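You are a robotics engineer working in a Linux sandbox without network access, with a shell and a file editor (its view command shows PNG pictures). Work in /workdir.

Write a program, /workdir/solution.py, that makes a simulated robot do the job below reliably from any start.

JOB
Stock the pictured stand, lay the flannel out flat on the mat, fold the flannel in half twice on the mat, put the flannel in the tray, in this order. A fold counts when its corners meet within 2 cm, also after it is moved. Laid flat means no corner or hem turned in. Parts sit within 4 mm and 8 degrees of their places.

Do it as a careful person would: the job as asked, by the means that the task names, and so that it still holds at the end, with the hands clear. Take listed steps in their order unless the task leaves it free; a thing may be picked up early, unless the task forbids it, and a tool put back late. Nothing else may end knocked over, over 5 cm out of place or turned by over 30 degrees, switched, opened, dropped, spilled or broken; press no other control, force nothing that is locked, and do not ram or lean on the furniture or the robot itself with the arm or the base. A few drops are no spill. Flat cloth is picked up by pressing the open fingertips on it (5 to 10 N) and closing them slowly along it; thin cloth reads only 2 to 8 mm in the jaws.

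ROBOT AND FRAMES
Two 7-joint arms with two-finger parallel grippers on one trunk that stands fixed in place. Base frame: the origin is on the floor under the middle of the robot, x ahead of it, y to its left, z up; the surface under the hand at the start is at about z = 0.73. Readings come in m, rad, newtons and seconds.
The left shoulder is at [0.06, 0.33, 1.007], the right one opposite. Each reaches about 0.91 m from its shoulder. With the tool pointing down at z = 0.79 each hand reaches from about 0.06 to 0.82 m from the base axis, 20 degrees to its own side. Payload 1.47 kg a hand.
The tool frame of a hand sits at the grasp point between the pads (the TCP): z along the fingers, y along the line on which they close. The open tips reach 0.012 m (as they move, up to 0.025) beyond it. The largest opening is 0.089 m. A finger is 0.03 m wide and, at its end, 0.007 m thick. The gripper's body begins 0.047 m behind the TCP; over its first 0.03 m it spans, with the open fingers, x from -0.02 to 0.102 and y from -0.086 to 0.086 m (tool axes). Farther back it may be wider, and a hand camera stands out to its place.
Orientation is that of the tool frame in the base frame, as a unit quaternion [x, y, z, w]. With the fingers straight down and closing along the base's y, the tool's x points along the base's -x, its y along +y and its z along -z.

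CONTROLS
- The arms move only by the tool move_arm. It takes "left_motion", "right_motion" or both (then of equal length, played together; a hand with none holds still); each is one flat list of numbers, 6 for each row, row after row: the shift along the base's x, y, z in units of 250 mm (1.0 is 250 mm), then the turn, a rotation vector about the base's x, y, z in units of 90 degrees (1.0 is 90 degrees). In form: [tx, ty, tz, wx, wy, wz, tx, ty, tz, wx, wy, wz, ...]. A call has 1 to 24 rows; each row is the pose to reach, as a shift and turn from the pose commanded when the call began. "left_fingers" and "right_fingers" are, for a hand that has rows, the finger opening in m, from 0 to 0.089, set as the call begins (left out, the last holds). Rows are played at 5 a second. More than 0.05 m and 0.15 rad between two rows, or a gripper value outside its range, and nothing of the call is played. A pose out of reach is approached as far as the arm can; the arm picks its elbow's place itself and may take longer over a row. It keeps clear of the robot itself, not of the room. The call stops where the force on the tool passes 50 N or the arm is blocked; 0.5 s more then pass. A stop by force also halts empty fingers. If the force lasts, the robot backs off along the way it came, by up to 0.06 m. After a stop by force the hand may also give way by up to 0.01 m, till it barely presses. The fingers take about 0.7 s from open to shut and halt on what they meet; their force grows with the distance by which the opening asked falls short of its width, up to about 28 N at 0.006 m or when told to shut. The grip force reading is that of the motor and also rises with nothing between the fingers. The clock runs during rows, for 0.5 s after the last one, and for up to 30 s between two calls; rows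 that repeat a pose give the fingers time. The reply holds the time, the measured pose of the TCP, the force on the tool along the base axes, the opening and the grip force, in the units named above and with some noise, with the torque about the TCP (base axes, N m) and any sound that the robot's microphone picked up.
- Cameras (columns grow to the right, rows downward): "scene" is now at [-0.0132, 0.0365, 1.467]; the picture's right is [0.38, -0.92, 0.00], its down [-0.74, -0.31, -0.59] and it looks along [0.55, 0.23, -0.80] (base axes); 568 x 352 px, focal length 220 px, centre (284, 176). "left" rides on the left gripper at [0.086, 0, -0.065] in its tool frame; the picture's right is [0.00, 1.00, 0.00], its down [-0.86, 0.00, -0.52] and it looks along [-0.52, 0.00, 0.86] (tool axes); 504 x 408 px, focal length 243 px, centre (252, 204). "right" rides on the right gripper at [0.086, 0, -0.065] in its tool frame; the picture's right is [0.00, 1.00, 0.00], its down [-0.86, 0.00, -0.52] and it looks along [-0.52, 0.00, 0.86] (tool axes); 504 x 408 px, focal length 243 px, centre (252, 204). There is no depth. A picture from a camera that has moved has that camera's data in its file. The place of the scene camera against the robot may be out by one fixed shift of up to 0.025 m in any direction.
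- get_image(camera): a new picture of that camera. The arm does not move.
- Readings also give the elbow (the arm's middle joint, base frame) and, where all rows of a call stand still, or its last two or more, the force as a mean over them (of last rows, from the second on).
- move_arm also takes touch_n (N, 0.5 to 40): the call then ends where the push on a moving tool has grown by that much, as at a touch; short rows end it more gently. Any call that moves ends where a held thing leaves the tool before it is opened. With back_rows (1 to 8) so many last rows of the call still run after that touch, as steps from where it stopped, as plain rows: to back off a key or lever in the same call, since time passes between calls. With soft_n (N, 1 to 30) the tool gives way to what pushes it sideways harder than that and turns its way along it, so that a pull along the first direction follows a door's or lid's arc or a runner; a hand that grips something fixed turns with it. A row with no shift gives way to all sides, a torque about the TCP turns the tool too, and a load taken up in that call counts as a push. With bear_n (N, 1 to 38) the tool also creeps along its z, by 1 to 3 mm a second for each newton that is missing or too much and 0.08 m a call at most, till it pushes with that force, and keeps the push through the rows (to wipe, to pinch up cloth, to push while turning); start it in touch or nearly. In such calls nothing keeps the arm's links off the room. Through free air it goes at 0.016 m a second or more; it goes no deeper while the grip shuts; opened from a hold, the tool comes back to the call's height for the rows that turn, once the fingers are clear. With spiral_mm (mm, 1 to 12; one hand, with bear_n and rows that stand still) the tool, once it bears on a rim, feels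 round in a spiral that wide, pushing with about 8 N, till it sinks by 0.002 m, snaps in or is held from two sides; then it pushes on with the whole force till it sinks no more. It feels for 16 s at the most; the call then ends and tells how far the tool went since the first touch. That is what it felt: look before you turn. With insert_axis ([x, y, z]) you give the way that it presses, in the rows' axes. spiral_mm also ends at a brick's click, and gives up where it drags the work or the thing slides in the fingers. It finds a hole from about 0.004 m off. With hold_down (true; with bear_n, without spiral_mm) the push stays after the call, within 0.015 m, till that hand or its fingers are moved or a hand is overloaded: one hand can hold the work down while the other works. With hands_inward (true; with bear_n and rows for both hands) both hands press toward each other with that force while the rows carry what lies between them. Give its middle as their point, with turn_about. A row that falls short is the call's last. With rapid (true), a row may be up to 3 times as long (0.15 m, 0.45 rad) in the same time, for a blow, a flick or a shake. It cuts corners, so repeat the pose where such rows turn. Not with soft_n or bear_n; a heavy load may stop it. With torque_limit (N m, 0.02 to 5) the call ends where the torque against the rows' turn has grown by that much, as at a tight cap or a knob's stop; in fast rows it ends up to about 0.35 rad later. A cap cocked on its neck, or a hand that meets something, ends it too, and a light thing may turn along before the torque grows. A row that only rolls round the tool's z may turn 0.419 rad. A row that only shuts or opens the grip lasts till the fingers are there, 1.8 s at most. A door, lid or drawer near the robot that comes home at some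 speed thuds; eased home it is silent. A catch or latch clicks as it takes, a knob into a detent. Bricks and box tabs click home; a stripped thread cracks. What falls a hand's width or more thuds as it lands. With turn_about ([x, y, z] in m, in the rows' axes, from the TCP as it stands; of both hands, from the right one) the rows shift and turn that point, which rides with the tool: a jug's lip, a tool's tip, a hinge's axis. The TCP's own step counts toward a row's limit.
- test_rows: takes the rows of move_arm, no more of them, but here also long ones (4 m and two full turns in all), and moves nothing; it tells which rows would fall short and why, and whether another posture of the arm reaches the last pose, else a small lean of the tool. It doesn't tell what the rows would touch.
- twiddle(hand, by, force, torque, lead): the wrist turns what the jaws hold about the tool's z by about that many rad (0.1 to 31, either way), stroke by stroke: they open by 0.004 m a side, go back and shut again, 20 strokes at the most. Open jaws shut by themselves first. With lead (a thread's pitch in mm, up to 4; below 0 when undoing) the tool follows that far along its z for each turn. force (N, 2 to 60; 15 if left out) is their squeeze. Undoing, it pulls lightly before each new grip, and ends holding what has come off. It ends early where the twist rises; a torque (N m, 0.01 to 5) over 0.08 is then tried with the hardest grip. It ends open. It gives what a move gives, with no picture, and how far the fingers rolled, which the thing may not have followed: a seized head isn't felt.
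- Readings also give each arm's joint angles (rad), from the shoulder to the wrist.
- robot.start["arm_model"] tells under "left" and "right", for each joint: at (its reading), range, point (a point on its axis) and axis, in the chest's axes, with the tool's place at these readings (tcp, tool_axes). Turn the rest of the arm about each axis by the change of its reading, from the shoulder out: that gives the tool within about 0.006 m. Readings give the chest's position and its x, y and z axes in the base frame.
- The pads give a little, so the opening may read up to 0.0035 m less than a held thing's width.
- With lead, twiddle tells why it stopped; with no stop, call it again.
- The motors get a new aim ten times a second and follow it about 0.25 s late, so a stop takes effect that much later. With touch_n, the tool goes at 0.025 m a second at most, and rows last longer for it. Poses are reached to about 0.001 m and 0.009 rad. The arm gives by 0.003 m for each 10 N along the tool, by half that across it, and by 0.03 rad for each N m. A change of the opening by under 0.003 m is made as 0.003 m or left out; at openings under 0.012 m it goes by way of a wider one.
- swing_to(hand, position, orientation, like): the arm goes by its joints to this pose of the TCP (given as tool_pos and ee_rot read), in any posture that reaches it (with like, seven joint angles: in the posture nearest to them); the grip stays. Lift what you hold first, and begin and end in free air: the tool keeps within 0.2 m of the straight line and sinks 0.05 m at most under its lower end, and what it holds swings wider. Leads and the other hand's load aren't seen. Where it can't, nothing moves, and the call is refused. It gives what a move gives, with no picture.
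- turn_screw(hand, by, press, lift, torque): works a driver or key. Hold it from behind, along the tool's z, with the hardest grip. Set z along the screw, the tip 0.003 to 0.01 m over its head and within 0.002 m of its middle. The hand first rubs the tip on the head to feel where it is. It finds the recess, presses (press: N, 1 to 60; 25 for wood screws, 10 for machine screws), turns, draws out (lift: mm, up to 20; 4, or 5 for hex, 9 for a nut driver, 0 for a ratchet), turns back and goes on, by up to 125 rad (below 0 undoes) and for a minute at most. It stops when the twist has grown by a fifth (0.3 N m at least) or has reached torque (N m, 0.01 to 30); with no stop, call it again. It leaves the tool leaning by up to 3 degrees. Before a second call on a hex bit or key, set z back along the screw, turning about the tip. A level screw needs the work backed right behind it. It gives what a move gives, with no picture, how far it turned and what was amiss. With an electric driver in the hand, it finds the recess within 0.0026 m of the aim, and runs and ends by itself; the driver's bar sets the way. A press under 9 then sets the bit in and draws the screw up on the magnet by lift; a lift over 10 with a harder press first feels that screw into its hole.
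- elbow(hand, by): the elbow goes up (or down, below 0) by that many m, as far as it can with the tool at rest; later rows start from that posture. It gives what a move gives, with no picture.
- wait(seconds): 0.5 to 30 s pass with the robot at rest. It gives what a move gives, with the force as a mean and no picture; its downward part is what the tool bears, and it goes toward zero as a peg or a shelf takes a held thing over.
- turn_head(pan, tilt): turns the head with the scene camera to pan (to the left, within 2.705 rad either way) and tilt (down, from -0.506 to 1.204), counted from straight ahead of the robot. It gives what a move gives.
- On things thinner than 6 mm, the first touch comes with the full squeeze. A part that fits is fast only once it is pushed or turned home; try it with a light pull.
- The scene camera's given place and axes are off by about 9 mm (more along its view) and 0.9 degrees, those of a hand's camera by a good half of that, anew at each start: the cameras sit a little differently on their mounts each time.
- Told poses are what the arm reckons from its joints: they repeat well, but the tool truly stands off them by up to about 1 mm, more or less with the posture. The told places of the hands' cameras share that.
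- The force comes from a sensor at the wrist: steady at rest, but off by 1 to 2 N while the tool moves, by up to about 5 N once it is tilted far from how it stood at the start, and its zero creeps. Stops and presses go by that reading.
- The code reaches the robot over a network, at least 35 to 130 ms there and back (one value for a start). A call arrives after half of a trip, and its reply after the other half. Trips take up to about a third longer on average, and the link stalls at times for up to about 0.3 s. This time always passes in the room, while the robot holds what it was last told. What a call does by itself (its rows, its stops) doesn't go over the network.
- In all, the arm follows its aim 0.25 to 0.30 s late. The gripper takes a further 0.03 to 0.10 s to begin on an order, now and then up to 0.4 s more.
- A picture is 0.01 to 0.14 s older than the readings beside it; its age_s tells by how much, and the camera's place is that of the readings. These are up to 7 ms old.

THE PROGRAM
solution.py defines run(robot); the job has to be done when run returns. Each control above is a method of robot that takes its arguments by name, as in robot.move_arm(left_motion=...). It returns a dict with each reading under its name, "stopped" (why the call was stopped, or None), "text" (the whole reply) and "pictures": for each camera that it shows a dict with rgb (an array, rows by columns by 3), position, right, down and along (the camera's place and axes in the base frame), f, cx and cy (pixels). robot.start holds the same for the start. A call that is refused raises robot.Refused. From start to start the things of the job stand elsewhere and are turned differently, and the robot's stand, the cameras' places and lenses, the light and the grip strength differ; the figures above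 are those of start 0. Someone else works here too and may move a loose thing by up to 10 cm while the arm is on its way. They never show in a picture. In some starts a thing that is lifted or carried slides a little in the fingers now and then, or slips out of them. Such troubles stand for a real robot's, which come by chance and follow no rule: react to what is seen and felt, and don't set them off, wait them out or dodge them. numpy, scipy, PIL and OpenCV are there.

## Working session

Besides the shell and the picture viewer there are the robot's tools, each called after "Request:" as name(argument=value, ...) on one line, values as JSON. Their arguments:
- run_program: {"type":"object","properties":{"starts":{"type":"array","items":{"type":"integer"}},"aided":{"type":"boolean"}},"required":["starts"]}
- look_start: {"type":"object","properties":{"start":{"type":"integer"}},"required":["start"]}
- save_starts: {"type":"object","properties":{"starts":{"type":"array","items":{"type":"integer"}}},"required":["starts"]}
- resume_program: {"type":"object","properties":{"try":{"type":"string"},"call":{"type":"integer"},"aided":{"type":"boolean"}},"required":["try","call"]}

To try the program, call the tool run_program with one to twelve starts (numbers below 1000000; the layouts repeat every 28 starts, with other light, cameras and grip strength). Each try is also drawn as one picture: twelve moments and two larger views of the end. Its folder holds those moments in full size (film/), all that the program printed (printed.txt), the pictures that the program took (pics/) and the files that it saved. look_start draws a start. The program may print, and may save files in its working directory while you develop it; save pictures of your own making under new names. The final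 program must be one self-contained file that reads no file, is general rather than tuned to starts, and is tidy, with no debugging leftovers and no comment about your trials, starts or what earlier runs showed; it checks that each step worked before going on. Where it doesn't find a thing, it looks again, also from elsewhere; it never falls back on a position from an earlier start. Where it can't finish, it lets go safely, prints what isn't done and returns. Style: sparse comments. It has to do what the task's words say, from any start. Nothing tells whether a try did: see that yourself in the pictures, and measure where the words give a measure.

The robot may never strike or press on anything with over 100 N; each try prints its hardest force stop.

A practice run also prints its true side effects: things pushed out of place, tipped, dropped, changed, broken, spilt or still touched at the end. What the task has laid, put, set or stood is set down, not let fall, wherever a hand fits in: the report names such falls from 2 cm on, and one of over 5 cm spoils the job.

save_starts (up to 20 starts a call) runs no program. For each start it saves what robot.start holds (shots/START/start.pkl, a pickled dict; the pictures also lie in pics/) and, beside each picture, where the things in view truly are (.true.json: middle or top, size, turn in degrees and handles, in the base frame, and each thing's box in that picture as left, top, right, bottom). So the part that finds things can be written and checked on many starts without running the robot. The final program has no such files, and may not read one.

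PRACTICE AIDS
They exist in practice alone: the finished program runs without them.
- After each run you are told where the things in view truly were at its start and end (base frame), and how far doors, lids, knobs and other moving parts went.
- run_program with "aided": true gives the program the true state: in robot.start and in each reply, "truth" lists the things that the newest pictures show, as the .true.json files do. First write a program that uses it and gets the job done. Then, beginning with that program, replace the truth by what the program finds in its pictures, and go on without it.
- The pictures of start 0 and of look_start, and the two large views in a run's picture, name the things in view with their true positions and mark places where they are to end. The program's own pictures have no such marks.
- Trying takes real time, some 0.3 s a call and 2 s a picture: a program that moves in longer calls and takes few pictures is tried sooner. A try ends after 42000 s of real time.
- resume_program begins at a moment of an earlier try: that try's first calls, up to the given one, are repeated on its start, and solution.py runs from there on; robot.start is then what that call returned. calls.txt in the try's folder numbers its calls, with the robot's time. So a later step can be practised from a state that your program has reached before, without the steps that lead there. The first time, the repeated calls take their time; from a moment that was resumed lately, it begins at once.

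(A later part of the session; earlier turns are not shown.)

```bash
cd /workdir && cat src/40_outline.py src/90_main.py && cat dev/build.sh
```

```text
# ---------------------------------------------------------------- seeing the flannel

Tip = namedtuple("Tip", "p index angle ways")
NEAR_SIDE, RIGHT_SIDE, FAR_SIDE, LEFT_SIDE = range(4)


def purple(view):
    """Above 0 where a pixel has the flannel's colour, or the pinkish white to which glare bleaches it."""
    _, red, green = view.tones.transpose(2, 0, 1)
    glare = view.smooth[..., ::2].min(2)
    pale = (glare > 245) & (glare > view.smooth[..., 1] + 4)
    bleached = pale | ndimage.binary_dilation(ndimage.binary_opening(pale, iterations=2), iterations=12, mask=glare > 245)
    return np.where(bleached, 0.2, np.minimum(red - green - 0.4, 3 * np.minimum(-green - 0.1, red + 0.03)))


def crossing(first, second):
    """Where the lines through two runs of points cross."""
    normals = [np.linalg.svd(points - points.mean(0))[2][1] for points in (first, second)]
    return np.linalg.lstsq(normals, [normal @ points.mean(0) for normal, points in zip(normals, (first, second))], rcond=None)[0]


class Outline:
    """The flannel's outline on the table as one picture shows it, counter-clockwise."""
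    STEP = 0.002

    def __init__(self, view, middle, size, height):
        self.view, self.plan = view, Plan(middle, size, 0.0012, TABLE + height)
        image, seen = self.plan.draw(view, purple(view))
        labels = ndimage.label(ndimage.binary_opening((image > 0) & seen, iterations=1))[0]
        sizes = np.bincount(labels.ravel(), minlength=2)[1:]
        self.mask = ndimage.binary_fill_holes(labels == np.argmax(sizes) + 1)
        self.area, self.tips = self.mask.sum() * self.plan.cell ** 2, []
        self.found = self.whole = self.area > 0.0008
        if self.found:
            self.trace(cv2.distanceTransform(np.pad(seen[1:-1, 1:-1], 1).astype(np.uint8), cv2.DIST_L2, 3) * self.plan.cell)

    def trace(self, margin):
        pixels = max(cv2.findContours(self.mask.astype(np.uint8), cv2.RETR_EXTERNAL, cv2.CHAIN_APPROX_NONE)[0], key=len)[:, 0]
        points = ndimage.gaussian_filter1d(self.plan.place(pixels), 1.0, axis=0, mode="wrap")
        points = points if cv2.contourArea(points.astype(np.float32), True) > 0 else points[::-1]
        run = vec(0, np.cumsum(norm(np.roll(points, -1, 0) - points)))
        self.points = np.column_stack([np.interp(np.arange(0, run[-1], self.STEP), run, vec(column, column[0])) for column in points.T])
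        self.inside = self.plan.places[self.mask][::7]
        self.middle = self.inside.mean(0)
        open_view = sample(margin, self.plan.pixel(self.points)[None])[0] > 0.005
        self.whole, self.seen = open_view.all(), open_view
        ahead, behind = (np.roll(self.points, -k, 0) - self.points for k in (14, -14))
        angles = (angle_of(behind.T) - angle_of(ahead.T)) % (2 * PI)
        sharpest = (angles == ndimage.minimum_filter1d(angles, 15, mode="wrap")) & ndimage.minimum_filter1d(open_view, 15, mode="wrap")
        self.tips = [self.tip_at(index, angles[index]) for index in np.flatnonzero(sharpest & (angles < 2.5))]

    def tip_at(self, index, angle):
        legs = {side: self.points[(index + side * np.arange(3, 18)) % len(self.points)] for side in (1, -1)}
        p, sharp = self.points[index], crossing(*legs.values())
        p = sharp if norm(sharp - p) < 0.005 else p
        return Tip(p, index, angle, {side: unit(leg[6:].mean(0) - p) for side, leg in legs.items()})

    def covers(self, place):
        return sample(self.mask.astype(np.uint8), self.plan.pixel(place)[None, None])[0, 0] > 0

    @cached_property
    def box(self):
        """The corners of the smallest rectangle round the outline: near left, near right, far right, far left."""
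        corners = cv2.boxPoints(cv2.minAreaRect(self.points.astype(np.float32))).astype(float)
        corners = corners[np.argsort(angle_of((corners - self.middle).T))]
        return np.roll(corners, -np.argmax([unit(corners[k] - corners[(k + 1) % 4]) @ heading(1.4) for k in range(4)]), 0)

    @cached_property
    def corners(self):
        return np.array([self.tip_at(np.argmin(norm(self.points - corner)), PI / 2).p for corner in self.box])

    @property
    def size(self):
        """The width and the length of that rectangle, as the robot faces it."""
        return norm(self.box[1:3] - self.box[:2])

    def unevenness(self):
        """By how much the outline falls short of the flat flannel's, in m."""
        sides, diagonals = norm(np.roll(self.corners, -1, 0) - self.corners), norm(self.corners[:2] - self.corners[2:])
        return max(SIDE - sides.min(), 1.414 * SIDE - diagonals.mean(), SIDE - self.area / SIDE)

    def beside(self, side, shares):
        """The points of the outline at these shares of the way along a side."""
        start, end = self.box[side % 4], self.box[(side + 1) % 4]
        return self.points[[np.argmin(norm(self.points - start - share * (end - start))) for share in shares]]

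    @cached_property
    def frame(self):
        """Where the lines of the four sides cross."""
        sides = [self.beside(side, np.linspace(0.1, 0.9, 25)) for side in range(4)]
        return np.array([crossing(sides[k - 1], sides[k]) for k in range(4)])

    def shear(self):
        """By how much the right side is ahead of the left one, either way."""
        return np.ptp(norm(self.frame[:2] - self.frame[2:])) / 1.414

    def bluntness(self):
        """How much is missing of each corner."""
        return np.array([((corner - self.points) @ unit(corner - self.middle)).min() for corner in self.frame])

    def midline(self, side):
        """The points of a side and of the opposite one that lie halfway between the other two."""
        shares = np.linspace(0.08, 0.24, 9)
        inner = np.array([(self.beside(side + 1, run) + self.beside(side + 3, 1 - run)).mean(0) / 2 for run in (shares, 1 - shares)])
        way = unit(inner[1] - inner[0])
        return np.array([inner[0] + way * ((self.beside(side + k, (0.45, 0.5, 0.55)).mean(0) - inner[0]) @ way) for k in (0, 2)])

    def crease_ends(self):
        """The ends of the near side, left and right; stray corners further back do not shift them."""
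        near, shares = self.beside(NEAR_SIDE, np.linspace(0.1, 0.9, 25)), np.linspace(0.1, 0.35, 12)
        along = np.linalg.svd(near - near.mean(0))[2][0]
        sides = self.beside(LEFT_SIDE, 1 - shares), self.beside(RIGHT_SIDE, shares)
        return np.array([near.mean(0) + along * ((side.mean(0) - near.mean(0)) @ along) for side in sides])

    def curl(self, corner, view):
        """About how high a corner stands: by that much it seems to stick out in a low view from over the cloth."""
        low = Outline(view, corner, 0.34, self.plan.z - TABLE)
        points = low.points[low.seen] if low.found else np.zeros((0, 2))
        beyond = np.array([-cv2.pointPolygonTest(self.points.astype(np.float32), tuple(point), True) for point in points])
        tip, hems = beyond[norm(points - corner) < 0.035], beyond[np.abs(norm(points - corner) - 0.09) < 0.03]
        return tip.max() - np.median(hems) if len(tip) and len(hems) else 0.0

    def stagger(self, view):
        """How far a packet's bottom corner falls short of the others; a low view from the right shows it as a step in the side."""
        along, cell = unit(self.frame[2] - self.frame[1]), 0.0005
        offsets = cell * grid(np.arange(-100, 40), np.arange(-50, 50)).reshape(-1, 100, 2)
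        places = np.insert(self.frame[2] + offsets @ [along, left_of(along)], 2, TABLE + 0.001, 2)
        cloth = ndimage.binary_opening(sample(purple(view), view.project(places)) > 0, np.ones((3, 2)))
        side = cell * cloth.argmax(1)[:np.argmin(cloth[:, :85].any(1))]
        slopes = np.flatnonzero(side[8:] - side[:-8] > 0.0022)
        if len(slopes) == 0:
            return 0.0
        step = slopes[0] + np.argmax(np.diff(side[slopes[0]:slopes[0] + 14]))
        return np.hypot(cell * (len(side) - step), 0.7 * (np.median(side[-10:-4]) - side[max(0, step - 3)]))

    def is_folded(self, width, length, leeway):
        """Whether it is a rectangle of this size; layers that do not meet make it larger and leave its corners empty."""
        excess = self.size - [width, length] - 0.002
        return bool((np.abs(excess) < 0.0095 + leeway).all() and self.area > (0.955 - 4 * leeway) * self.size.prod())

    def outermost(self, place, way):
        """The point of the outline near a place that sticks out most along a way."""
        offsets = self.points - place
        return self.points[np.argmax(offsets @ way - 8 * norm(offsets) ** 2)]

    def unmoved(self, views):
        """Whether new pictures show each side of the outline where it was."""
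        ahead = np.roll(self.points, -4, 0) - np.roll(self.points, 4, 0)
        inward = 0.008 * left_of(ahead.T).T / norm(ahead)[:, None]
        seen, agrees = np.zeros((2, len(ahead)), bool)
        for view in views:
            inner, outer = (view.project(np.insert(self.points + side * inward, 2, self.plan.z, 1)) for side in (1, -1))
            shown = view.shows(inner) & view.shows(outer)
            seen |= shown
            agrees |= shown & (sample(purple(view), inner[None])[0] > 0) & (sample(purple(view), outer[None])[0] < 0)
        sides = [seen & (inward @ unit(a - b) > 0.006) for a, b in zip(self.box, np.roll(self.box, 1, 0))]
        dbg("unmoved", [(side.sum(), agrees[side].sum()) for side in sides])
        return all(agrees[side].mean() > 0.4 for side in sides if side.sum() > 20)

    def tip_near(self, place, into):
        """The nearest tip from which the cloth lies the way into; None if there is none."""
        tips = [tip for tip in self.tips if norm(tip.p - place) < 0.03 and tip.angle < 2.2 and unit(tip.ways[1] + tip.ways[-1]) @ unit(into) > 0.6]
        return min(tips, key=lambda tip: norm(tip.p - place)).p if tips else None

    def hems(self):
        """Pairs of tips that may be the two ends of a hem, the likeliest first, each with a cost."""
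        found, count, spread = [], len(self.points), rises(self.area / SIDE ** 2, 0.35, 0.7)
        for a, b in itertools.permutations(self.tips, 2):
            length = norm(b.p - a.p)
            if (b.index - a.index) % count < 0.55 * count and 0.1 < length < SIDE + 0.02:
                outside = np.mean((self.inside - a.p) @ left_of(unit(b.p - a.p)) < -0.004)
                blunt = sum(2 * rises(tip.angle, 1.7, 2.5) + 0.8 * abs(tip.angle - 0.6 - spread) for tip in (a, b))
                found.append((blunt + 14 * outside + abs(SIDE - length) * (4 + 14 * spread) + 25 * max(0, 0.16 - length), a, b))
        return sorted(found, key=lambda hem: hem[0])


# ---------------------------------------------------------------- the job

def run(robot):
    bench = Bench(Rig(robot))
    try:
        bench.survey()
    except Exception as trouble:
        print(f"Neither the stand nor the flannel is done: {trouble}.")
        return
    for worker, undone in ((Stocker(bench), "The stand is not fully stocked"), (Folder(bench), "The flannel is not folded and in the tray")):
        try:
            worker.run()
        except Exception as trouble:
            print(f"{undone}: {trouble}.")
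            dbg(__import__("traceback").format_exc()[-900:])
            bench.bumps = 0
            with contextlib.suppress(Trouble, robot.Refused):
                worker.let_go()
    with contextlib.suppress(Trouble, robot.Refused):
        for hand in HANDS:
            bench.park(hand)
#!/bin/bash
# build.sh -> final program (dbg lines stripped);  build.sh exp.py -> dev program
cd /workdir
if [ -z "$1" ]; then cat src/*.py | grep -vE '^\s*dbg(_look)?\(' > solution.py; else cat src/*.py dev/devtools.py "$@" > solution.py; fi
python3 -c "import ast;ast.parse(open('solution.py').read())"
```

```bash
cd /workdir && sed -n 268,422p src/50_cloth.py
```

```text
        return self.bench[TRAY].inset(np.array(places)).max() > -0.07

    def drag(self, hand, stop, way):
        """Draws held cloth along the table, or well above the tray's rim where that is near."""
        start = stop._replace(place=self.tips(hand)[:2], yaw=self.rig.aim[hand].yaw)
        stops = [end._replace(height=0.06) for end in (start, stop)] if self.near_tray([start.place, stop.place]) else [stop]
        return self.carry({hand: stops}, way, 0.018, rest=1)

    def release(self, way, sweep=0.0):
        """Opens the hands and lifts them; with a sweep, the rear fingers first stroke the pinched hem flat."""
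        rig, hands = self.rig, sorted(self.holding)
        ends = {hand: Stop(self.tips(hand)[:2], self.tips(hand)[2] - TABLE, rig.aim[hand].yaw) for hand in hands}
        middle = np.mean([end.place for end in ends.values()], 0)
        rig.stay(hands, 2, fingers=0.028)
        self.holding = {}
        strokes = [([(0.005, 0), (0.5 * sweep, -0.004), (sweep, -0.004)], 0.006)] if sweep else []
        for path, step in strokes + [([(sweep + 0.004, 0.012), (sweep + 0.012, 0.05)], 0.014)]:
            self.carry({hand: [Stop(end.place + way * ahead + 0.16 * min(ahead, sweep) * unit(end.place - middle), end.height + up, end.yaw)
                               for ahead, up in path] for hand, end in ends.items()}, way, step, rest=1)

    def let_go(self):
        """Sets down whatever cloth the hands still hold; what hangs from them is trailed over the mat toward the robot."""
        self.holds()
        for hand in set(HANDS) - set(self.holding):
            if self.holding:
                self.rig.go(hand, self.rig.aim[hand].moved(0.03 * UP), fingers=0.03)
                self.bench.park(hand)
        if self.holding:
            pinches, mat, tips = dict(self.holding), self.bench[MAT].p, {hand: self.tips(hand) for hand in self.holding}
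            middle = np.mean(list(tips.values()), 0)
            way, up = -unit(sum(pinch.inward for pinch in pinches.values())), middle[2] - TABLE
            end, path = vec(max(middle[0], mat[0] - 0.2), middle[1]), []
            if up > 0.08:
                way, end = vec(-1, 0), vec(mat[0] - 0.13, np.clip(middle[1], mat[1] - 0.05, mat[1] + 0.03))
                path.append((min(up, 0.3) - 0.02, up))
            places = {hand: tip[:2] + end - middle[:2] for hand, tip in tips.items()}
            cramped = self.near_tray(list(places.values()))
            path.append((0, 0.028 if cramped else self.bench.support(end) - TABLE + 0.012))
            self.carry({hand: [Stop(place - short * way, height, self.rig.aim[hand].yaw) for short, height in path]
                        for hand, place in places.items()}, way, 0.025, rest=1)
            self.holding = pinches
            self.release(way, 0 if cramped else min(pinch.bite.sweep for pinch in pinches.values()) / 2)


class Folder(Hands):
    """Spreads the flannel, folds it twice and lays it in the tray."""
    HANDY = vec(0.38, 0.16)
    MOST_STEPS = 60

    def __init__(self, bench):
        super().__init__(bench)
        self.place, self.laid_edge, self.open_sides = bench[MAT].p[:2], [], []
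        self.passes, self.repeats, self.doubts, self.stalls = 0, 0, 0, 0
        self.doubled, self.snagged, self.curled = False, False, []

    def look(self, height=0.42, top=HEM.top):
        """The outline from above; where it is cut off or missing, the hand looks again from elsewhere."""
        bench, place, found = self.bench, self.place, []
        hand = "left" if place[1] > 0.03 else "right"
        bench.park(other_hand(hand))
        bench.unwind(hand)
        for attempt, shift in enumerate([(0, 0), (0, 0), (0.05, -0.15), (-0.1, 0.15), (0.1, 0.1), (-0.1, -0.1)]):
            view = bench.view_of(hand, place, height + 0.02 * min(attempt, 3), -PI / 2, 0.12)
            outline = Outline(view, place, 0.9, bench.support(place) - TABLE + top)
            found += [outline] * bool(outline.found)
            if outline.whole and (norm(outline.middle - place) < 0.07 or attempt > 0):
                break
            place, height = outline.middle if outline.found else bench[MAT].p[:2] + shift, 0.42
            if outline.found and not outline.whole:
                place = place + 0.025 * (attempt + 1) * unit(outline.points[~outline.seen].mean(0) - place)
        if not found:
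            raise Trouble("the flannel was not found")
        outline = found[-1] if found[-1].whole else max(found, key=lambda outline: outline.area)
        self.place = outline.middle
        dbg("outline %.3f uneven %.1f" % (outline.area / SIDE ** 2, 1000 * outline.unevenness()), outline.size, cloth_truth(), "fill %.3f" % (outline.area / outline.size.prod()), outline.whole)
        return outline

    def spot(self, toward, length, width, run_up):
        """A handy place on the mat for a rectangle that is laid along a heading, clear of other things and with room for the run-up."""
        bench, options = self.bench, []
        rim = np.array([vec(place * [length, width] / 2, 0.008) for place in grid(*[np.linspace(-1, 1, 11)] * 2) if np.abs(place).max() > 0.99])
        touchdown = grid([-length / 2 - run_up], np.linspace(-width, width, 11) / 2, [0])
        leeway = MAT.size[:2] / 2 - turned(toward).apply(rim).max(0)[:2]
        for x, y, turn in grid(np.linspace(-leeway[0], leeway[0], 17), np.linspace(-leeway[1], leeway[1], 23), (-0.1, -0.05, 0, 0.05, 0.1)):
            middle = bench[MAT].p + [x, y, 0]
            points, line = (turned(toward + turn).apply(part) + middle for part in (rim, touchdown))
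            rooms = vec(bench[MAT].inset(points).min() + 0.006, -bench[TRAY].inset(points).max() - 0.02, 0.003 - bench[BOARD].inset(points).max(),
                        bench[STAND].distance(points).min(), bench[LEAFLET].distance(points).min() - 0.04)
            short = max(0, bench[TRAY].inset(line).max() + 0.005, bench[LEAFLET].inset(line).max() + 0.005)
            reach = {hand: norm((points - SHOULDER[hand])[:, :2]) for hand in HANDS}
            far_right = np.argmax(points @ [1, -1, 0])
            stretch = rises(reach["right"][far_right], 0.685, 0.703) * (length == SIDE) + rises(-reach["left"].min(), -0.255, -0.225) * (width < SIDE)
            handiness = 2 * np.abs(middle[:2] - self.HANDY).sum() + 0.5 * (abs(turn) + stretch) + 10 * max(0, middle[1] - 0.3)
            options.append((np.exp(-rooms / 0.012).sum() + handiness + 6 * short, Spot(middle[:2], heading(toward + turn), max(0.03, run_up - short))))
        return min(options, key=lambda option: option[0])[1]

    # ---- laying it out flat

    def pinches(self, hand, tip, side):
        """Ways of pinching a tip: a flat one across the hem that leaves it on that side, a rolled one across its point.
        Of doubled cloth only the top layer is taken, so that it falls open."""
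        rolled = 1 - rises(tip.angle, 0.9, 1.3)
        for (twist, inset), flip in itertools.product(((0, 0), (0.4, 0), (-0.4, 0), (0.8, 0), (1.2, 0), (0, 0.009), (0, 0.022)), (0, PI)):
            along = heading(angle_of(tip.ways[side]) + side * (rolled * tip.angle / 2 + twist))
            flat = Pinch.across(hand, tip.p, along, side * left_of(along), HEM, flip, inset)
            share = max(rolled, rises(twist, 0.2, 0.8))
            offset = (1 - share) * flat.offset + share * 0.022 * unit(tip.ways[1] + tip.ways[-1])
            cost = 0.1 * (flip != 0) + 1.2 * abs(twist) + 45 * inset
            pinch = flat._replace(offset=offset, cost=cost).with_bite(drift=HEM.drift * (share < 0.5))
            yield pinch._replace(offset=pinch.held - tip.p, bite=TOP_LAYER) if self.doubled and rolled < 0.25 else pinch

    @staticmethod
    def laying(pair, spot, span):
        """The stops that trail the hanging flannel onto the mat, from its far side toward the robot."""
        facing, length = angle_of(-spot.way), HEM.hang
        turn = wrap(facing + PI / 2 - angle_of(pair["left"].mark - pair["right"].mark))
        path = [(length - 0.07, length + 0.04)] + trailing(length, spot.run_up)
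        middle = spot.middle + left_of(spot.way) * (pair["left"].inset - pair["right"].inset) / 2
        return {hand: [Stop(abreast(middle - (short + SIDE / 2 - length) * spot.way, facing, span)[hand], up,
                            wrap(facing + PI / 2, pinch.yaw + turn, PI)) for short, up in path] for hand, pinch in pair.items()}

    def lifting(self, pair, spot, span):
        """The stops that lift the held hem from where the hands are and turn it across the spot."""
        tips, stops = {hand: self.tips(hand)[:2] for hand in HANDS}, {hand: [] for hand in HANDS}
        across, middle = tips["left"] - tips["right"], (tips["left"] + tips["right"]) / 2
        top = {hand: laying[0] for hand, laying in self.laying(pair, spot, span).items()}
        goal, turn = (top["left"].place + top["right"].place) / 2, wrap(angle_of(spot.way) - PI / 2 - angle_of(across))
        for share, rise in ((0, 0.2), (0.15, 0.45), (0.4, 0.7), (0.7, 0.9), (1, 1)):
            places = abreast(middle + share * (goal - middle), angle_of(-spot.way) - (1 - share) * turn, span + (1 - rise) * (norm(across) - span))
            for hand in HANDS:
                stops[hand].append(Stop(places[hand], top[hand].height * rise, pair[hand].yaw + share * (top[hand].yaw - pair[hand].yaw)))
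        return stops

    def choose(self, outline, spot):
        """The best pinches at the two ends of a hem, in the order in which to make them; None if no hem can be taken."""
        def stops_of(pair):
            return {hand: stops[2::4] for hand, stops in self.laying(pair, spot, SIDE - 2 * HEM.overlap).items()}

        def joins(ends, *tips):
            return all(any(norm(tip.p - end) < 0.075 for end in ends) for tip in tips)

        def unfolds(a, b):
            return any(joins(outline.box[side:side + 2], a, b) for side in self.open_sides[:1])

        # Taking the edge just laid again only helps a flannel that is nearly open and was held cleanly. An open one gains by
        # being turned over, as it is when the right hand comes first; a curled corner that is left alone then faces the mat.
        again = 3 + self.repeats if self.snagged or self.repeats else np.interp(outline.area / SIDE ** 2, (0.84, 0.88, 0.94, 0.97), (3, -1, -1, 2.5))
        hems = sorted(((cost + again * joins(self.laid_edge, a, b) - 4 * unfolds(a, b), a, b) for cost, a, b in outline.hems()),
                      key=lambda hem: hem[0])
        best = (hems[0][0] + 4 if hems else 0, None, False)
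        for (cost, a, b), (first, second) in itertools.product(hems, (HANDS, HANDS[::-1])):
            turn = abs(wrap(angle_of(spot.way) - PI / 2 - angle_of(a.p - b.p if first == "left" else b.p - a.p)))
            cost += 0.3 * turn - 1.5 * (first == "right" and bool(self.curled) and not (joins(self.curled, a) or joins(self.curled, b)))
            if cost < best[0] and turn < 1.9:
                options = {first: list(self.pinches(first, a, 1)), second: list(self.pinches(second, b, -1))}
```

```bash
cd /workdir && cat dev/exp_c12.py; echo ------; cat dev/exp_c14.py; echo ------; cat dev/t_mock14.py; echo -----; cat dev/t_open.py; echo ----; cat dev/devtools.py
```

```text
_run = run
CAP = {'t': 1400}
class Capped(Spy):
    def __getattr__(s, name):
        if s.last['t'] > CAP['t']: raise Trouble('time cap')
        return Spy.__getattr__(s, name)
_survey = Bench.survey
def _told(bench):
    _survey(bench)
    print(errors(bench), '\nwall', bench.wall - bench[MAT].p[1], bench.rig.mount)
Bench.survey = _told
_stock = Stocker.run
def _stocked(self):
    try:
        _stock(self); print('STOCKED'); builtins.print('stocked t=%.0f' % self.rig.now['t'])
    except Exception as e:
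        builtins.print('STOCK FAILED', repr(e)); raise
    finally:
        CAP['t'] = self.rig.now['t'] + 1150
Stocker.run = _stocked

def true_state():
    t = TRUTH.get('flannel'); c = np.array(t['own_corners'])
    worst = 1000 * max(norm(a - b) for a in c for b in c)
    pairs = sorted(1000 * norm(c[i] - c[j]) for i in range(4) for j in range(i))[:2]
    return t, c, worst, pairs
LINE, BASE = [], {}
def mm(v): return ','.join('%d' % round(1000 * x) for x in v)
SHORT = {'lay the flannel out flat': 'flat', 'fold the flannel once': 'fold1', 'fold the flannel again': 'fold2', "bring the flannel's corners together": 'tight', 'put the flannel in the tray': 'stow'}
def dbg(*a):
    print(*a)
    if a[0] == 'pinch': LINE.append('g' + ','.join('%.1f' % (1000 * g) for g in a[3]))
    elif str(a[0]).startswith('choose'): LINE.append(a[0][7:10] + ('' if not a[1] else ''.join(p[-1][1:2] for p in a[1])))
    elif str(a[0]).startswith('curl'): LINE.append('c' + a[0][5:])
    elif str(a[0]).startswith('depth'): LINE.append('d' + a[0][6:])
    elif a[0] == 'spot' and a[-1]: LINE.append('TOP')
    elif str(a[0]).startswith('outline'): BASE['size'] = mm(a[1]) + ' f' + a[3][6:]
    elif str(a[0]).startswith('flat '): LINE.append('u%s/s%s/b%d,%d' % (*a[0].split()[1:], a[1][:2].max(), a[1][2:].max()))
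    elif a[0] == 'STEP':
        name = SHORT[a[1]]
        if not TRUTH.get('flannel'):
            builtins.print(name, ' '.join(LINE), BASE['size'], '>%d' % a[3], a[4], flush=True); LINE.clear(); return
        t, c, worst, pairs = true_state()
        if name == 'flat': BASE['order'] = [int(np.argmax(c @ w)) for w in ([1, 1, 0], [-1, 1, 0], [-1, -1, 0], [1, -1, 0])]
        o = BASE['order']; c = c[o]
        text = ('A%.0f x%s y%s' % (worst, mm(c[:, 0] - c[1, 0]), mm(c[:, 1] - c[1, 1])) if worst < 90 else
                'P%.0f,%.0f far%s near%s' % (*pairs, mm((c[0] - c[1])[:2]), mm((c[3] - c[2])[:2])) if pairs[1] < 60 else ''.join(map(str, o)) + ' o%.2f' % t['lies_open'])
        builtins.print(name, ' '.join(LINE), BASE['size'] * (name != 'flat'), text, 'z' + mm(c[:, 2] - TABLE), '>%d' % a[3], a[4], flush=True)
        LINE.clear()
_look = dbg_look
def dbg_look(folder, tag, hands=None):
    if not TRUTH or tag == 'hang' or tag == 'shut' and folder.rig.gap('right') > 0.02: return
    if tag == 'down' or tag == 'shut' and (true_state()[3][1] > 60 or hands == ['left']): return
    _look(folder, tag, hands if tag == 'arc' else ['right'])
    if tag == 'high' and true_state()[2] < 90:
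        LINE.append('hang' + mm(folder.tips('right')[2] - true_state()[1][BASE['order'], 2]))
def run(robot):
    spy = Capped(robot)
    _run(spy)
    builtins.print('end t=%.0f' % spy.last['t'])
------

_run = run
CAP = {'t': 1400}
class Capped(Spy):
    def __getattr__(s, name):
        if s.last['t'] > CAP['t']: raise Trouble('time cap')
        return Spy.__getattr__(s, name)
_survey = Bench.survey
def _told(bench):
    _survey(bench)
    print(errors(bench), '\nwall', bench.wall - bench[MAT].p[1], bench.rig.mount)
Bench.survey = _told
_stock = Stocker.run
def _stocked(self):
    try:
        _stock(self); print('STOCKED'); builtins.print('stocked t=%.0f' % self.rig.now['t'])
    except Exception as e:
        builtins.print('STOCK FAILED', repr(e)); raise
    finally:
        CAP['t'] = self.rig.now['t'] + 1500
Stocker.run = _stocked

def true_state():
    t = TRUTH.get('flannel'); c = np.array(t['own_corners'])
    worst = 1000 * max(norm(a - b) for a in c for b in c)
    pairs = sorted(1000 * norm(c[i] - c[j]) for i in range(4) for j in range(i))[:2]
    return t, c, worst, pairs
LINE, BASE = [], {}
def mm(v): return ','.join('%d' % round(1000 * x) for x in v)
SHORT = {'lay the flannel out flat': 'flat', 'fold the flannel once': 'fold1', 'fold the flannel again': 'fold2', "bring the flannel's corners together": 'tight', 'put the flannel in the tray': 'stow'}
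def dbg(*a):
    print(*a)
    if a[0] == 'pinch': LINE.append('g' + ','.join('%.1f' % (1000 * g) for g in a[3]))
    elif str(a[0]).startswith('choose'): LINE.append(a[0][7:10] + ('' if not a[1] else ''.join(p[-1][1:2] for p in a[1])))
    elif str(a[0]).startswith('curl'): LINE.append('c' + a[0][5:])
    elif str(a[0]).startswith('depth'): LINE.append('d' + a[0][6:])
    elif a[0] == 'ease': LINE.append('E%s%.1f' % (a[1][0], 1000 * a[2])); BASE['eased'] = True
    elif str(a[0]).startswith('stagger'): LINE.append('S' + a[0][8:])
    elif str(a[0]).startswith('blunt'): LINE.append('B' + a[0][6:])
    elif a[0] == 'spot' and a[-1]: LINE.append('TOP')
    elif str(a[0]).startswith('outline'): BASE['size'] = mm(a[1]) + ' f' + a[3][6:]
    elif str(a[0]).startswith('flat '): LINE.append('u%s/s%s/b%d,%d' % (*a[0].split()[1:], a[1][:2].max(), a[1][2:].max()))
    elif a[0] == 'STEP':
        name = SHORT[a[1]]
        if not TRUTH.get('flannel'):
            builtins.print(name, ' '.join(LINE), BASE['size'], '>%d' % a[3], a[4], flush=True); LINE.clear(); return
        t, c, worst, pairs = true_state()
        if name == 'flat': BASE['order'] = [int(np.argmax(c @ w)) for w in ([1, 1, 0], [-1, 1, 0], [-1, -1, 0], [1, -1, 0])]
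        o = BASE['order']; c = c[o]
        text = ('A%.0f x%s y%s' % (worst, mm(c[:, 0] - c[1, 0]), mm(c[:, 1] - c[1, 1])) if worst < 90 else
                'P%.0f,%.0f far%s near%s' % (*pairs, mm((c[0] - c[1])[:2]), mm((c[3] - c[2])[:2])) if pairs[1] < 60 else ''.join(map(str, o)) + ' o%.2f' % t['lies_open'])
        builtins.print(name, ' '.join(LINE), BASE['size'] * (name != 'flat'), text, 'z' + mm(c[:, 2] - TABLE), '>%d' % a[3], a[4], flush=True)
        LINE.clear()
_look = dbg_look
def dbg_look(folder, tag, hands=None):
    if not TRUTH or tag == 'hang' or tag == 'shut' and folder.rig.gap('right') > 0.02: return
    if tag == 'down' or tag == 'shut' and (true_state()[3][1] > 60 or hands == ['left']): return
    _look(folder, tag, hands if tag == 'arc' else ['right'])
    if tag == 'high' and true_state()[2] < 90:
        LINE.append('hang' + mm(folder.tips('right')[2] - true_state()[1][BASE['order'], 2]))
def run(robot):
    spy = Capped(robot)
    _run(spy)
    builtins.print('end t=%.0f' % spy.last['t'])

def _skip(self): CAP['t'] = self.rig.now['t'] + 960
Stocker.run = _skip
ABORT = START % 28 in (0, 2, 4, 6, 8, 17, 21)
_layers = Hands.take_layers
def _aborted(self, *a):
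    ok = _layers(self, *a)
    if ABORT and not BASE.get('aborted'):
        BASE['aborted'] = True; LINE.append('ABORT'); return False
    return ok
Hands.take_layers = _aborted
_together = Hands.take_together
def _again(self, pinches):
    ok = _together(self, pinches)
    if ok and len(pinches) == 2 and pinches[0].bite.top == PACKET.top and not ABORT and not BASE.get('eased') and self.stalls < 3:
        LINE.append('AGAIN'); return False
    return ok
Hands.take_together = _again
------
import sys; sys.path.insert(0,'/workdir/dev')
from t_mock import *
G=Folder.spot.__globals__
G.update(START=392,TRUTH={'flannel':{'own_corners':np.random.rand(4,3)*.01,'lies_open':1,'top_z':0}},builtins=builtins,errors=None)
exec(open('/workdir/dev/'+sys.argv[2]).read().replace('class Capped(Spy)','class Capped').replace('_run = run',''),G)
f,m=folder_on(int(sys.argv[1])); mat=f.bench[MAT].p[:2]
def go(name,poly,label,fn=None):
    m.poly=poly; f.place=poly.mean(0); o=f.look(); t=m.t; c=time.time(); m.log=[]
    r=fn(f,o) if fn else getattr(f,name)(o); f.let_go(); G['dbg']('STEP',list(G['SHORT'])[label],'->',1,'t'); builtins.print('   ', name,r,'%.0f s, %.1f cpu'%(m.t-t,time.time()-c))
builtins.print('--- loop')
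shapes=[Box(mat,0.3,.2,.2).box,Box(mat,0,.335,.3).box,Box(mat,0,.335,.17).box,Box(mat,0,.335,.335).box,Box(mat,0,.335,.17).box,Box(mat-[.05,.05],0,.17,.17).box,Box(f.bench[TRAY].p[:2],tray_heading(f.bench[TRAY]),.17,.17).box,
        Box(mat,0,.335,.17).box,Box(mat,0,.335,.335).box,Box(mat,0,.335,.17).box,Box(mat-[.05,.05],0,.17,.17).box,Box(f.bench[TRAY].p[:2],tray_heading(f.bench[TRAY]),.17,.17).box]
f,m=folder_on(int(sys.argv[1])); _g=Rig.gap; Rig.gap=lambda s,h:(0.0036 if h=='left' and abs(_g(s,h)-0.0042)<1e-6 else _g(s,h)); look=Folder.look
def nxt(self,*a):
    m.poly=shapes.pop(0); self.place=m.poly.mean(0); return look(self,*a)
Folder.look=nxt; Clearer.run=lambda s:0
try: f.run()
except IndexError: builtins.print('shapes used up')
-----
import sys; sys.path.insert(0,'/workdir/dev')
from t_mock import *
from lib import views_of, show
G=Folder.spot.__globals__; G['dbg']=lambda *a:None
ims,lab=[],[]
for run,t0 in (('083_start593',1269),('083_start599',1072),('083_start601',1576),('083_start589',610),('083_start597',653),('083_start610',826),('083_start592',1437),('083_start590',1256)):
    vs=[v for v in views_of('runs/'+run,'p*_view_of.pkl') if v.picture['by'][1]=='look' or v.picture['by'][1] in('run','_frun')]
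    v=min(vs,key=lambda v:abs(v.state['t']-t0)); T=v.truth['flannel']
    f,m=folder_on(int(run[-3:])%28); o=Outline(v,np.array(T['own_corners'])[:,:2].mean(0),.9,.007)
    f.open_sides=[RIGHT_SIDE] if o.size[1]>.22 else [FAR_SIDE,RIGHT_SIDE]; f.doubled=True; f.laid_edge=[np.array([0,0]),np.array([0,1.])]
    ps=f.choose(o,f.spot(PI,SIDE,SIDE,.08))
    pl=Plan(o.middle,.5,.0012,.733); im=pl.draw(v,v.rgb)[0].astype(np.float32); im=np.clip(im*255/np.percentile(im,99.5),0,255).astype(np.uint8).copy()
    for p in ps or []:
        cv2.circle(im,tuple(int(x) for x in pl.pixel(p.held)),5,(255,255,0),2); cv2.putText(im,p.hand[0]+('T' if p.bite is TOP_LAYER else ''),tuple(int(x) for x in pl.pixel(p.held)),0,.6,(0,255,0),2)
    ims.append(im); lab.append('%s %s'%(run[-3:],o.size.round(3)))
show(ims,4,1,lab)
f,m=folder_on(21); m.cloth=.012; G['dbg']=lambda *a:builtins.print(*a) if a[0]=='ease' else None
m.poly=Box(f.bench[MAT].p[:2]-[.1,.05],0,.17,.17).box; f.place=m.poly.mean(0); o=f.look(); m.log=[]; builtins.print(f.stow(o))
builtins.print([(l[0][0],l[1].tolist(),round(l[2],3)) for l in m.log[-16:]])
----
# ---- development only
import builtins, os, pickle, time
np.set_printoptions(precision=4, suppress=True, linewidth=200)
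START = int(os.getcwd().split('start')[-1].split('_')[0]) if 'start' in os.getcwd() else 0
_log = open('log.txt', 'w') if 'runs' in os.getcwd() else None
def print(*a):
    builtins.print(*a, file=_log, flush=True)
TRUTH = {}
class Spy:
    """Logs calls and saves pictures."""
    STD = ('tool_pos', 'ee_rot', 'wrist_force', 'moment', 'finger_gap', 'finger_force', 'joint angles', 'elbow:', 'mean force', 'joints allow', 'chest', 'head pan', 'stops so far')
    def __init__(s, robot):
        s.r = robot; s.start = robot.start; s.Refused = robot.Refused; s.n = 0; s.last = robot.start; s.calls = open('trace.txt', 'w')
        TRUTH.update({t['name']: t for t in robot.start.get('truth', [])})
    def __getattr__(s, name):
        def call(**k):
            import sys
            f = sys._getframe(1); chain = []
            while f and len(chain) < 6:
                if f.f_code.co_name not in ('play', 'move', 'go', 'stay', 'look', '<module>', '<dictcomp>', '<listcomp>'): chain.append(f.f_code.co_name)
                if f.f_code.co_name == 'run': break
                f = f.f_back
            r = getattr(s.r, name)(**k); s.n += 1
            TRUTH.update({t['name']: t for t in r.get('truth', [])})
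            extra = [l for l in r['text'].split('\n') if not l.startswith('t:') and not any(x in l[:32] for x in s.STD) and l != 'taken']
            if name == 'get_image':
                p = r['pictures'][k['camera']]
                pickle.dump({**p, 'truth': {t['name']: t for t in r.get('truth', [])}, 'state': {a: b for a, b in s.last.items() if a not in ('pictures', 'truth', 'text')}, 'by': chain}, open('p%03d_%s_%s.pkl' % (s.n, k['camera'], chain[0]), 'wb'))
                line = k['camera']
            elif 't' in r:
                s.last = r
                line = 't=%.1f ' % r['t'] + str({a: b for a, b in k.items() if 'motion' not in a})
                for h in HANDS:
                    if h + '_motion' in k or k.get('hand') == h:
                        line += ' | %s %s F%s g%s/%s J%s' % (h[0], r[h + '_tool_pos'], r.get(h + '_mean force', r[h + '_wrist_force']), r[h + '_finger_gap'], r[h + '_finger_force'], np.round(r[h + '_joint angles'], 1).tolist())
            else: line = ''
            s.calls.write('%d %s %s %s %s\n' % (s.n, '<'.join(chain[:3]), name, line, extra or '')); s.calls.flush()
            if name != 'test_rows' and any(('out of reach' in l or 'passed its limit' in l or 'blocked' in l) for l in extra): print('!!', s.n, chain[:2], str(extra)[:200])
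            return r
        return call

NAMES = {'stand': 'polishing stand', 'tin': 'wax tin', 'lid': 'wax tin lid', 'block': 'buffing block', 'rouge': 'rouge bar', 'board': 'polishing board'}
def against_truth(t):
    T = TRUTH.get(NAMES.get(t.shape.name, t.shape.name))
    if not T: return ''
    return '[%s t%.1f/%d%s]' % (((t.p - T.get('centre', T.get('top'))) * 1000).round(1), np.degrees(t.tilt), T.get('tilt', 0),
                                '' if t.shape.form == 'disc' else ' y%.1f' % wrap(np.degrees(t.yaw) - T['yaw'], 0, 90))
def errors(bench):
    return '\n'.join('%s %.2f %s' % (s.name, t.score, against_truth(t)) for s, t in bench.things.items())
def cloth_truth():
    t = TRUTH.get('flannel')
    if not t: return ''
    c = np.array(t['own_corners']); worst = 1000 * max(norm(a - b) for a in c for b in c)
    pairs = sorted(1000 * norm(c[i] - c[j]) for i in range(4) for j in range(i))[:2]
    return 'open %s top %s %s own %s' % (t['lies_open'], t['top_z'], 'ALL %.0f' % worst if worst < 90 else 'PAIRS %.0f %.0f' % tuple(pairs) if pairs[1] < 60 else '', ' '.join('%d,%d,%d' % tuple(np.round((np.array(c) - [0, 0, .73]) * 1000)) for c in t['own_corners']))
dbg = print
def dbg_look(folder, tag, hands=None):
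    if not TRUTH: return
    def call():
        for h in (hands or sorted(folder.holding) or HANDS): folder.rig.look(h)
    call.__code__ = call.__code__.replace(co_name='dbg' + tag)
    call()
    print(tag, cloth_truth(), [folder.rig.pose(h).point([0, 0, .0255]) for h in sorted(folder.holding)], [folder.rig.gap(h) for h in sorted(folder.holding)])
def corner_truth(p):
    t = TRUTH.get('flannel')
    if not t: return ''
    c = np.array(t['own_corners']); k = np.argmin(norm(c[:, :2] - p))
    return 'c%d%s' % (k, np.round((c[k] - vec(p, TABLE)) * 1000).astype(int).tolist())
```

```bash
cd /workdir && cat dev/k1.py; echo -----; cat dev/k2.py; echo -----; cat dev/k3.py; ls -t dev | head -30
```

```text
import sys; sys.path.insert(0,'/workdir/dev')
from lib import *
from multiprocessing import Pool
def one(run):
    out=[]
    try: vs=views_of(run,'p*_view_of.pkl')
    except Exception as e: return out
    for v in vs:
        t=v.truth.get('flannel')
        if not t or v.picture['by'][1] not in ('run','_frun','look') or v.eye[2]<.95: continue
        c=np.array(t['own_corners']); o=Outline(v,c[:,:2].mean(0),.9,.002)
        if not o.whole: continue
        order=[int(np.argmax(c@w)) for w in ([1,1,0],[-1,1,0],[-1,-1,0],[1,-1,0])]
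        try: fr=o.frame; sh=(norm(fr[0]-fr[2])-norm(fr[1]-fr[3]))/1.414; bl=o.bluntness(); un=o.unevenness()
        except Exception: continue
        out.append(dict(run=run[5:],t=v.state['t'],file=v.file,c=c,order=order,area=o.area/SIDE**2,open=t['lies_open'],sh=sh,bl=bl,un=un,size=o.size,box=o.box,frame=fr))
    return out
runs=[r for r in sorted(glob.glob('runs/0[678]*_start*')) if r[5:8] in ('062','069','072','078','081','083','084')]
with Pool(6) as p: res=sum(p.map(one,runs),[])
pickle.dump(res,open('dev/k1.pkl','wb')); print(len(res))
-----
import pickle,numpy as np,itertools
R=pickle.load(open('/workdir/dev/k1.pkl','rb'))
for run,g in itertools.groupby(R,key=lambda r:r['run']):
    g=sorted(g,key=lambda r:r['t']); s=[]; last=None
    for r in g:
        if last is not None and np.abs(r['c']-last).max()<.002: continue
        last=r['c']
        if r['area']>.8 and len(set(r['order']))==4:
            par=1 if r['order'][0]%2==0 else -1
            s.append('%s%+.0f%s'%('G' if par>0 else 'b',1000*r['sh']*par,'' if r['area']>.95 else '~'))
        else: s.append('.' if not .45<r['area']<.55 else 'S')
    print(run[:3],run[-3:],' '.join(s))
-----
import pickle,numpy as np,itertools,collections
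from numpy.linalg import norm
R=pickle.load(open('/workdir/dev/k1.pkl','rb'))
NAME='near right far left'.split()
def state(r):
    if not(.78<r['area']<.955 and len(set(r['order']))==4): return None
    if r['area']*.335**2/np.prod(r['size'])<.91: return None
    o=r['order']; ids=[o[1],o[2],o[3],o[0]]; c=r['c'][ids]; box=r['box']
    ins=[]
    for s in range(4):
        a,b=box[s],box[(s+1)%4]; n=np.array([-(b-a)[1],(b-a)[0]])/norm(b-a)
        ins.append([(c[s,:2]-a)@n,(c[(s+1)%4,:2]-a)@n])
    ins=np.array(ins); axis=0 if r['size'][1]<r['size'][0] else 1
    s=axis+2*int(ins[axis+2].sum()>ins[axis].sum())
    return s,ids,ins[s],c[[s,(s+1)%4],2]-.73
T=collections.defaultdict(list)
for run,g in itertools.groupby(R,key=lambda r:r['run']):
    g=sorted(g,key=lambda r:r['t']); u=[]
    for r in g:
        if u and np.abs(r['c']-u[-1]['c']).max()<.002: continue
        u.append(r)
    for k,(a,b) in enumerate(zip(u,u[1:])):
        st=state(a)
        if not st or b['t']-a['t']<55 or len(set(b['order']))<4: continue
        s,ids,ins,z=st; L,Rr=b['order'][1:3]
        if (ids.index(L)-ids.index(Rr))%4 not in(1,3): continue
        flip=(ids.index(Rr)-ids.index(L))%4==3; side=ids.index(Rr) if flip else ids.index(L)
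        rel={0:'same',2:'opposite'}.get((side-s)%4,'adjacent')
        kind='flap' if ins.min()>.007 else 'half' if ins.max()>.014 else 'pleat'
        prev='S' if k and .4<u[k-1]['area']<.6 else ''
        T[kind,rel,flip].append('%s@%d:%s%s%d,%d/z%d,%d>%.2f'%(run[-3:],a['t'],prev,NAME[s][0],*(1000*ins),*(1000*z),b['area']))
for k in sorted(T):
    ok=sum(float(x.split('>')[1])>.955 for x in T[k]); print(k,'%d/%d'%(ok,len(T[k]))); print('    ',' '.join(T[k]))
k3.py
k2.py
k1.pkl
k1.py
g4.py
mv.py
src_v18
t_open.py
exp_c14.py
h3.py
h2.py
h1.py
src_v17
t_mock14.py
t_mock12.py
t_mock13.py
exp_c13.py
src_v16
g6.py
g5.py
g3.py
g2.py
g1.py
final_082.py
src_v15
q7.py
par2.py
t_blk3.py
t_blk2.py
src_v14
```

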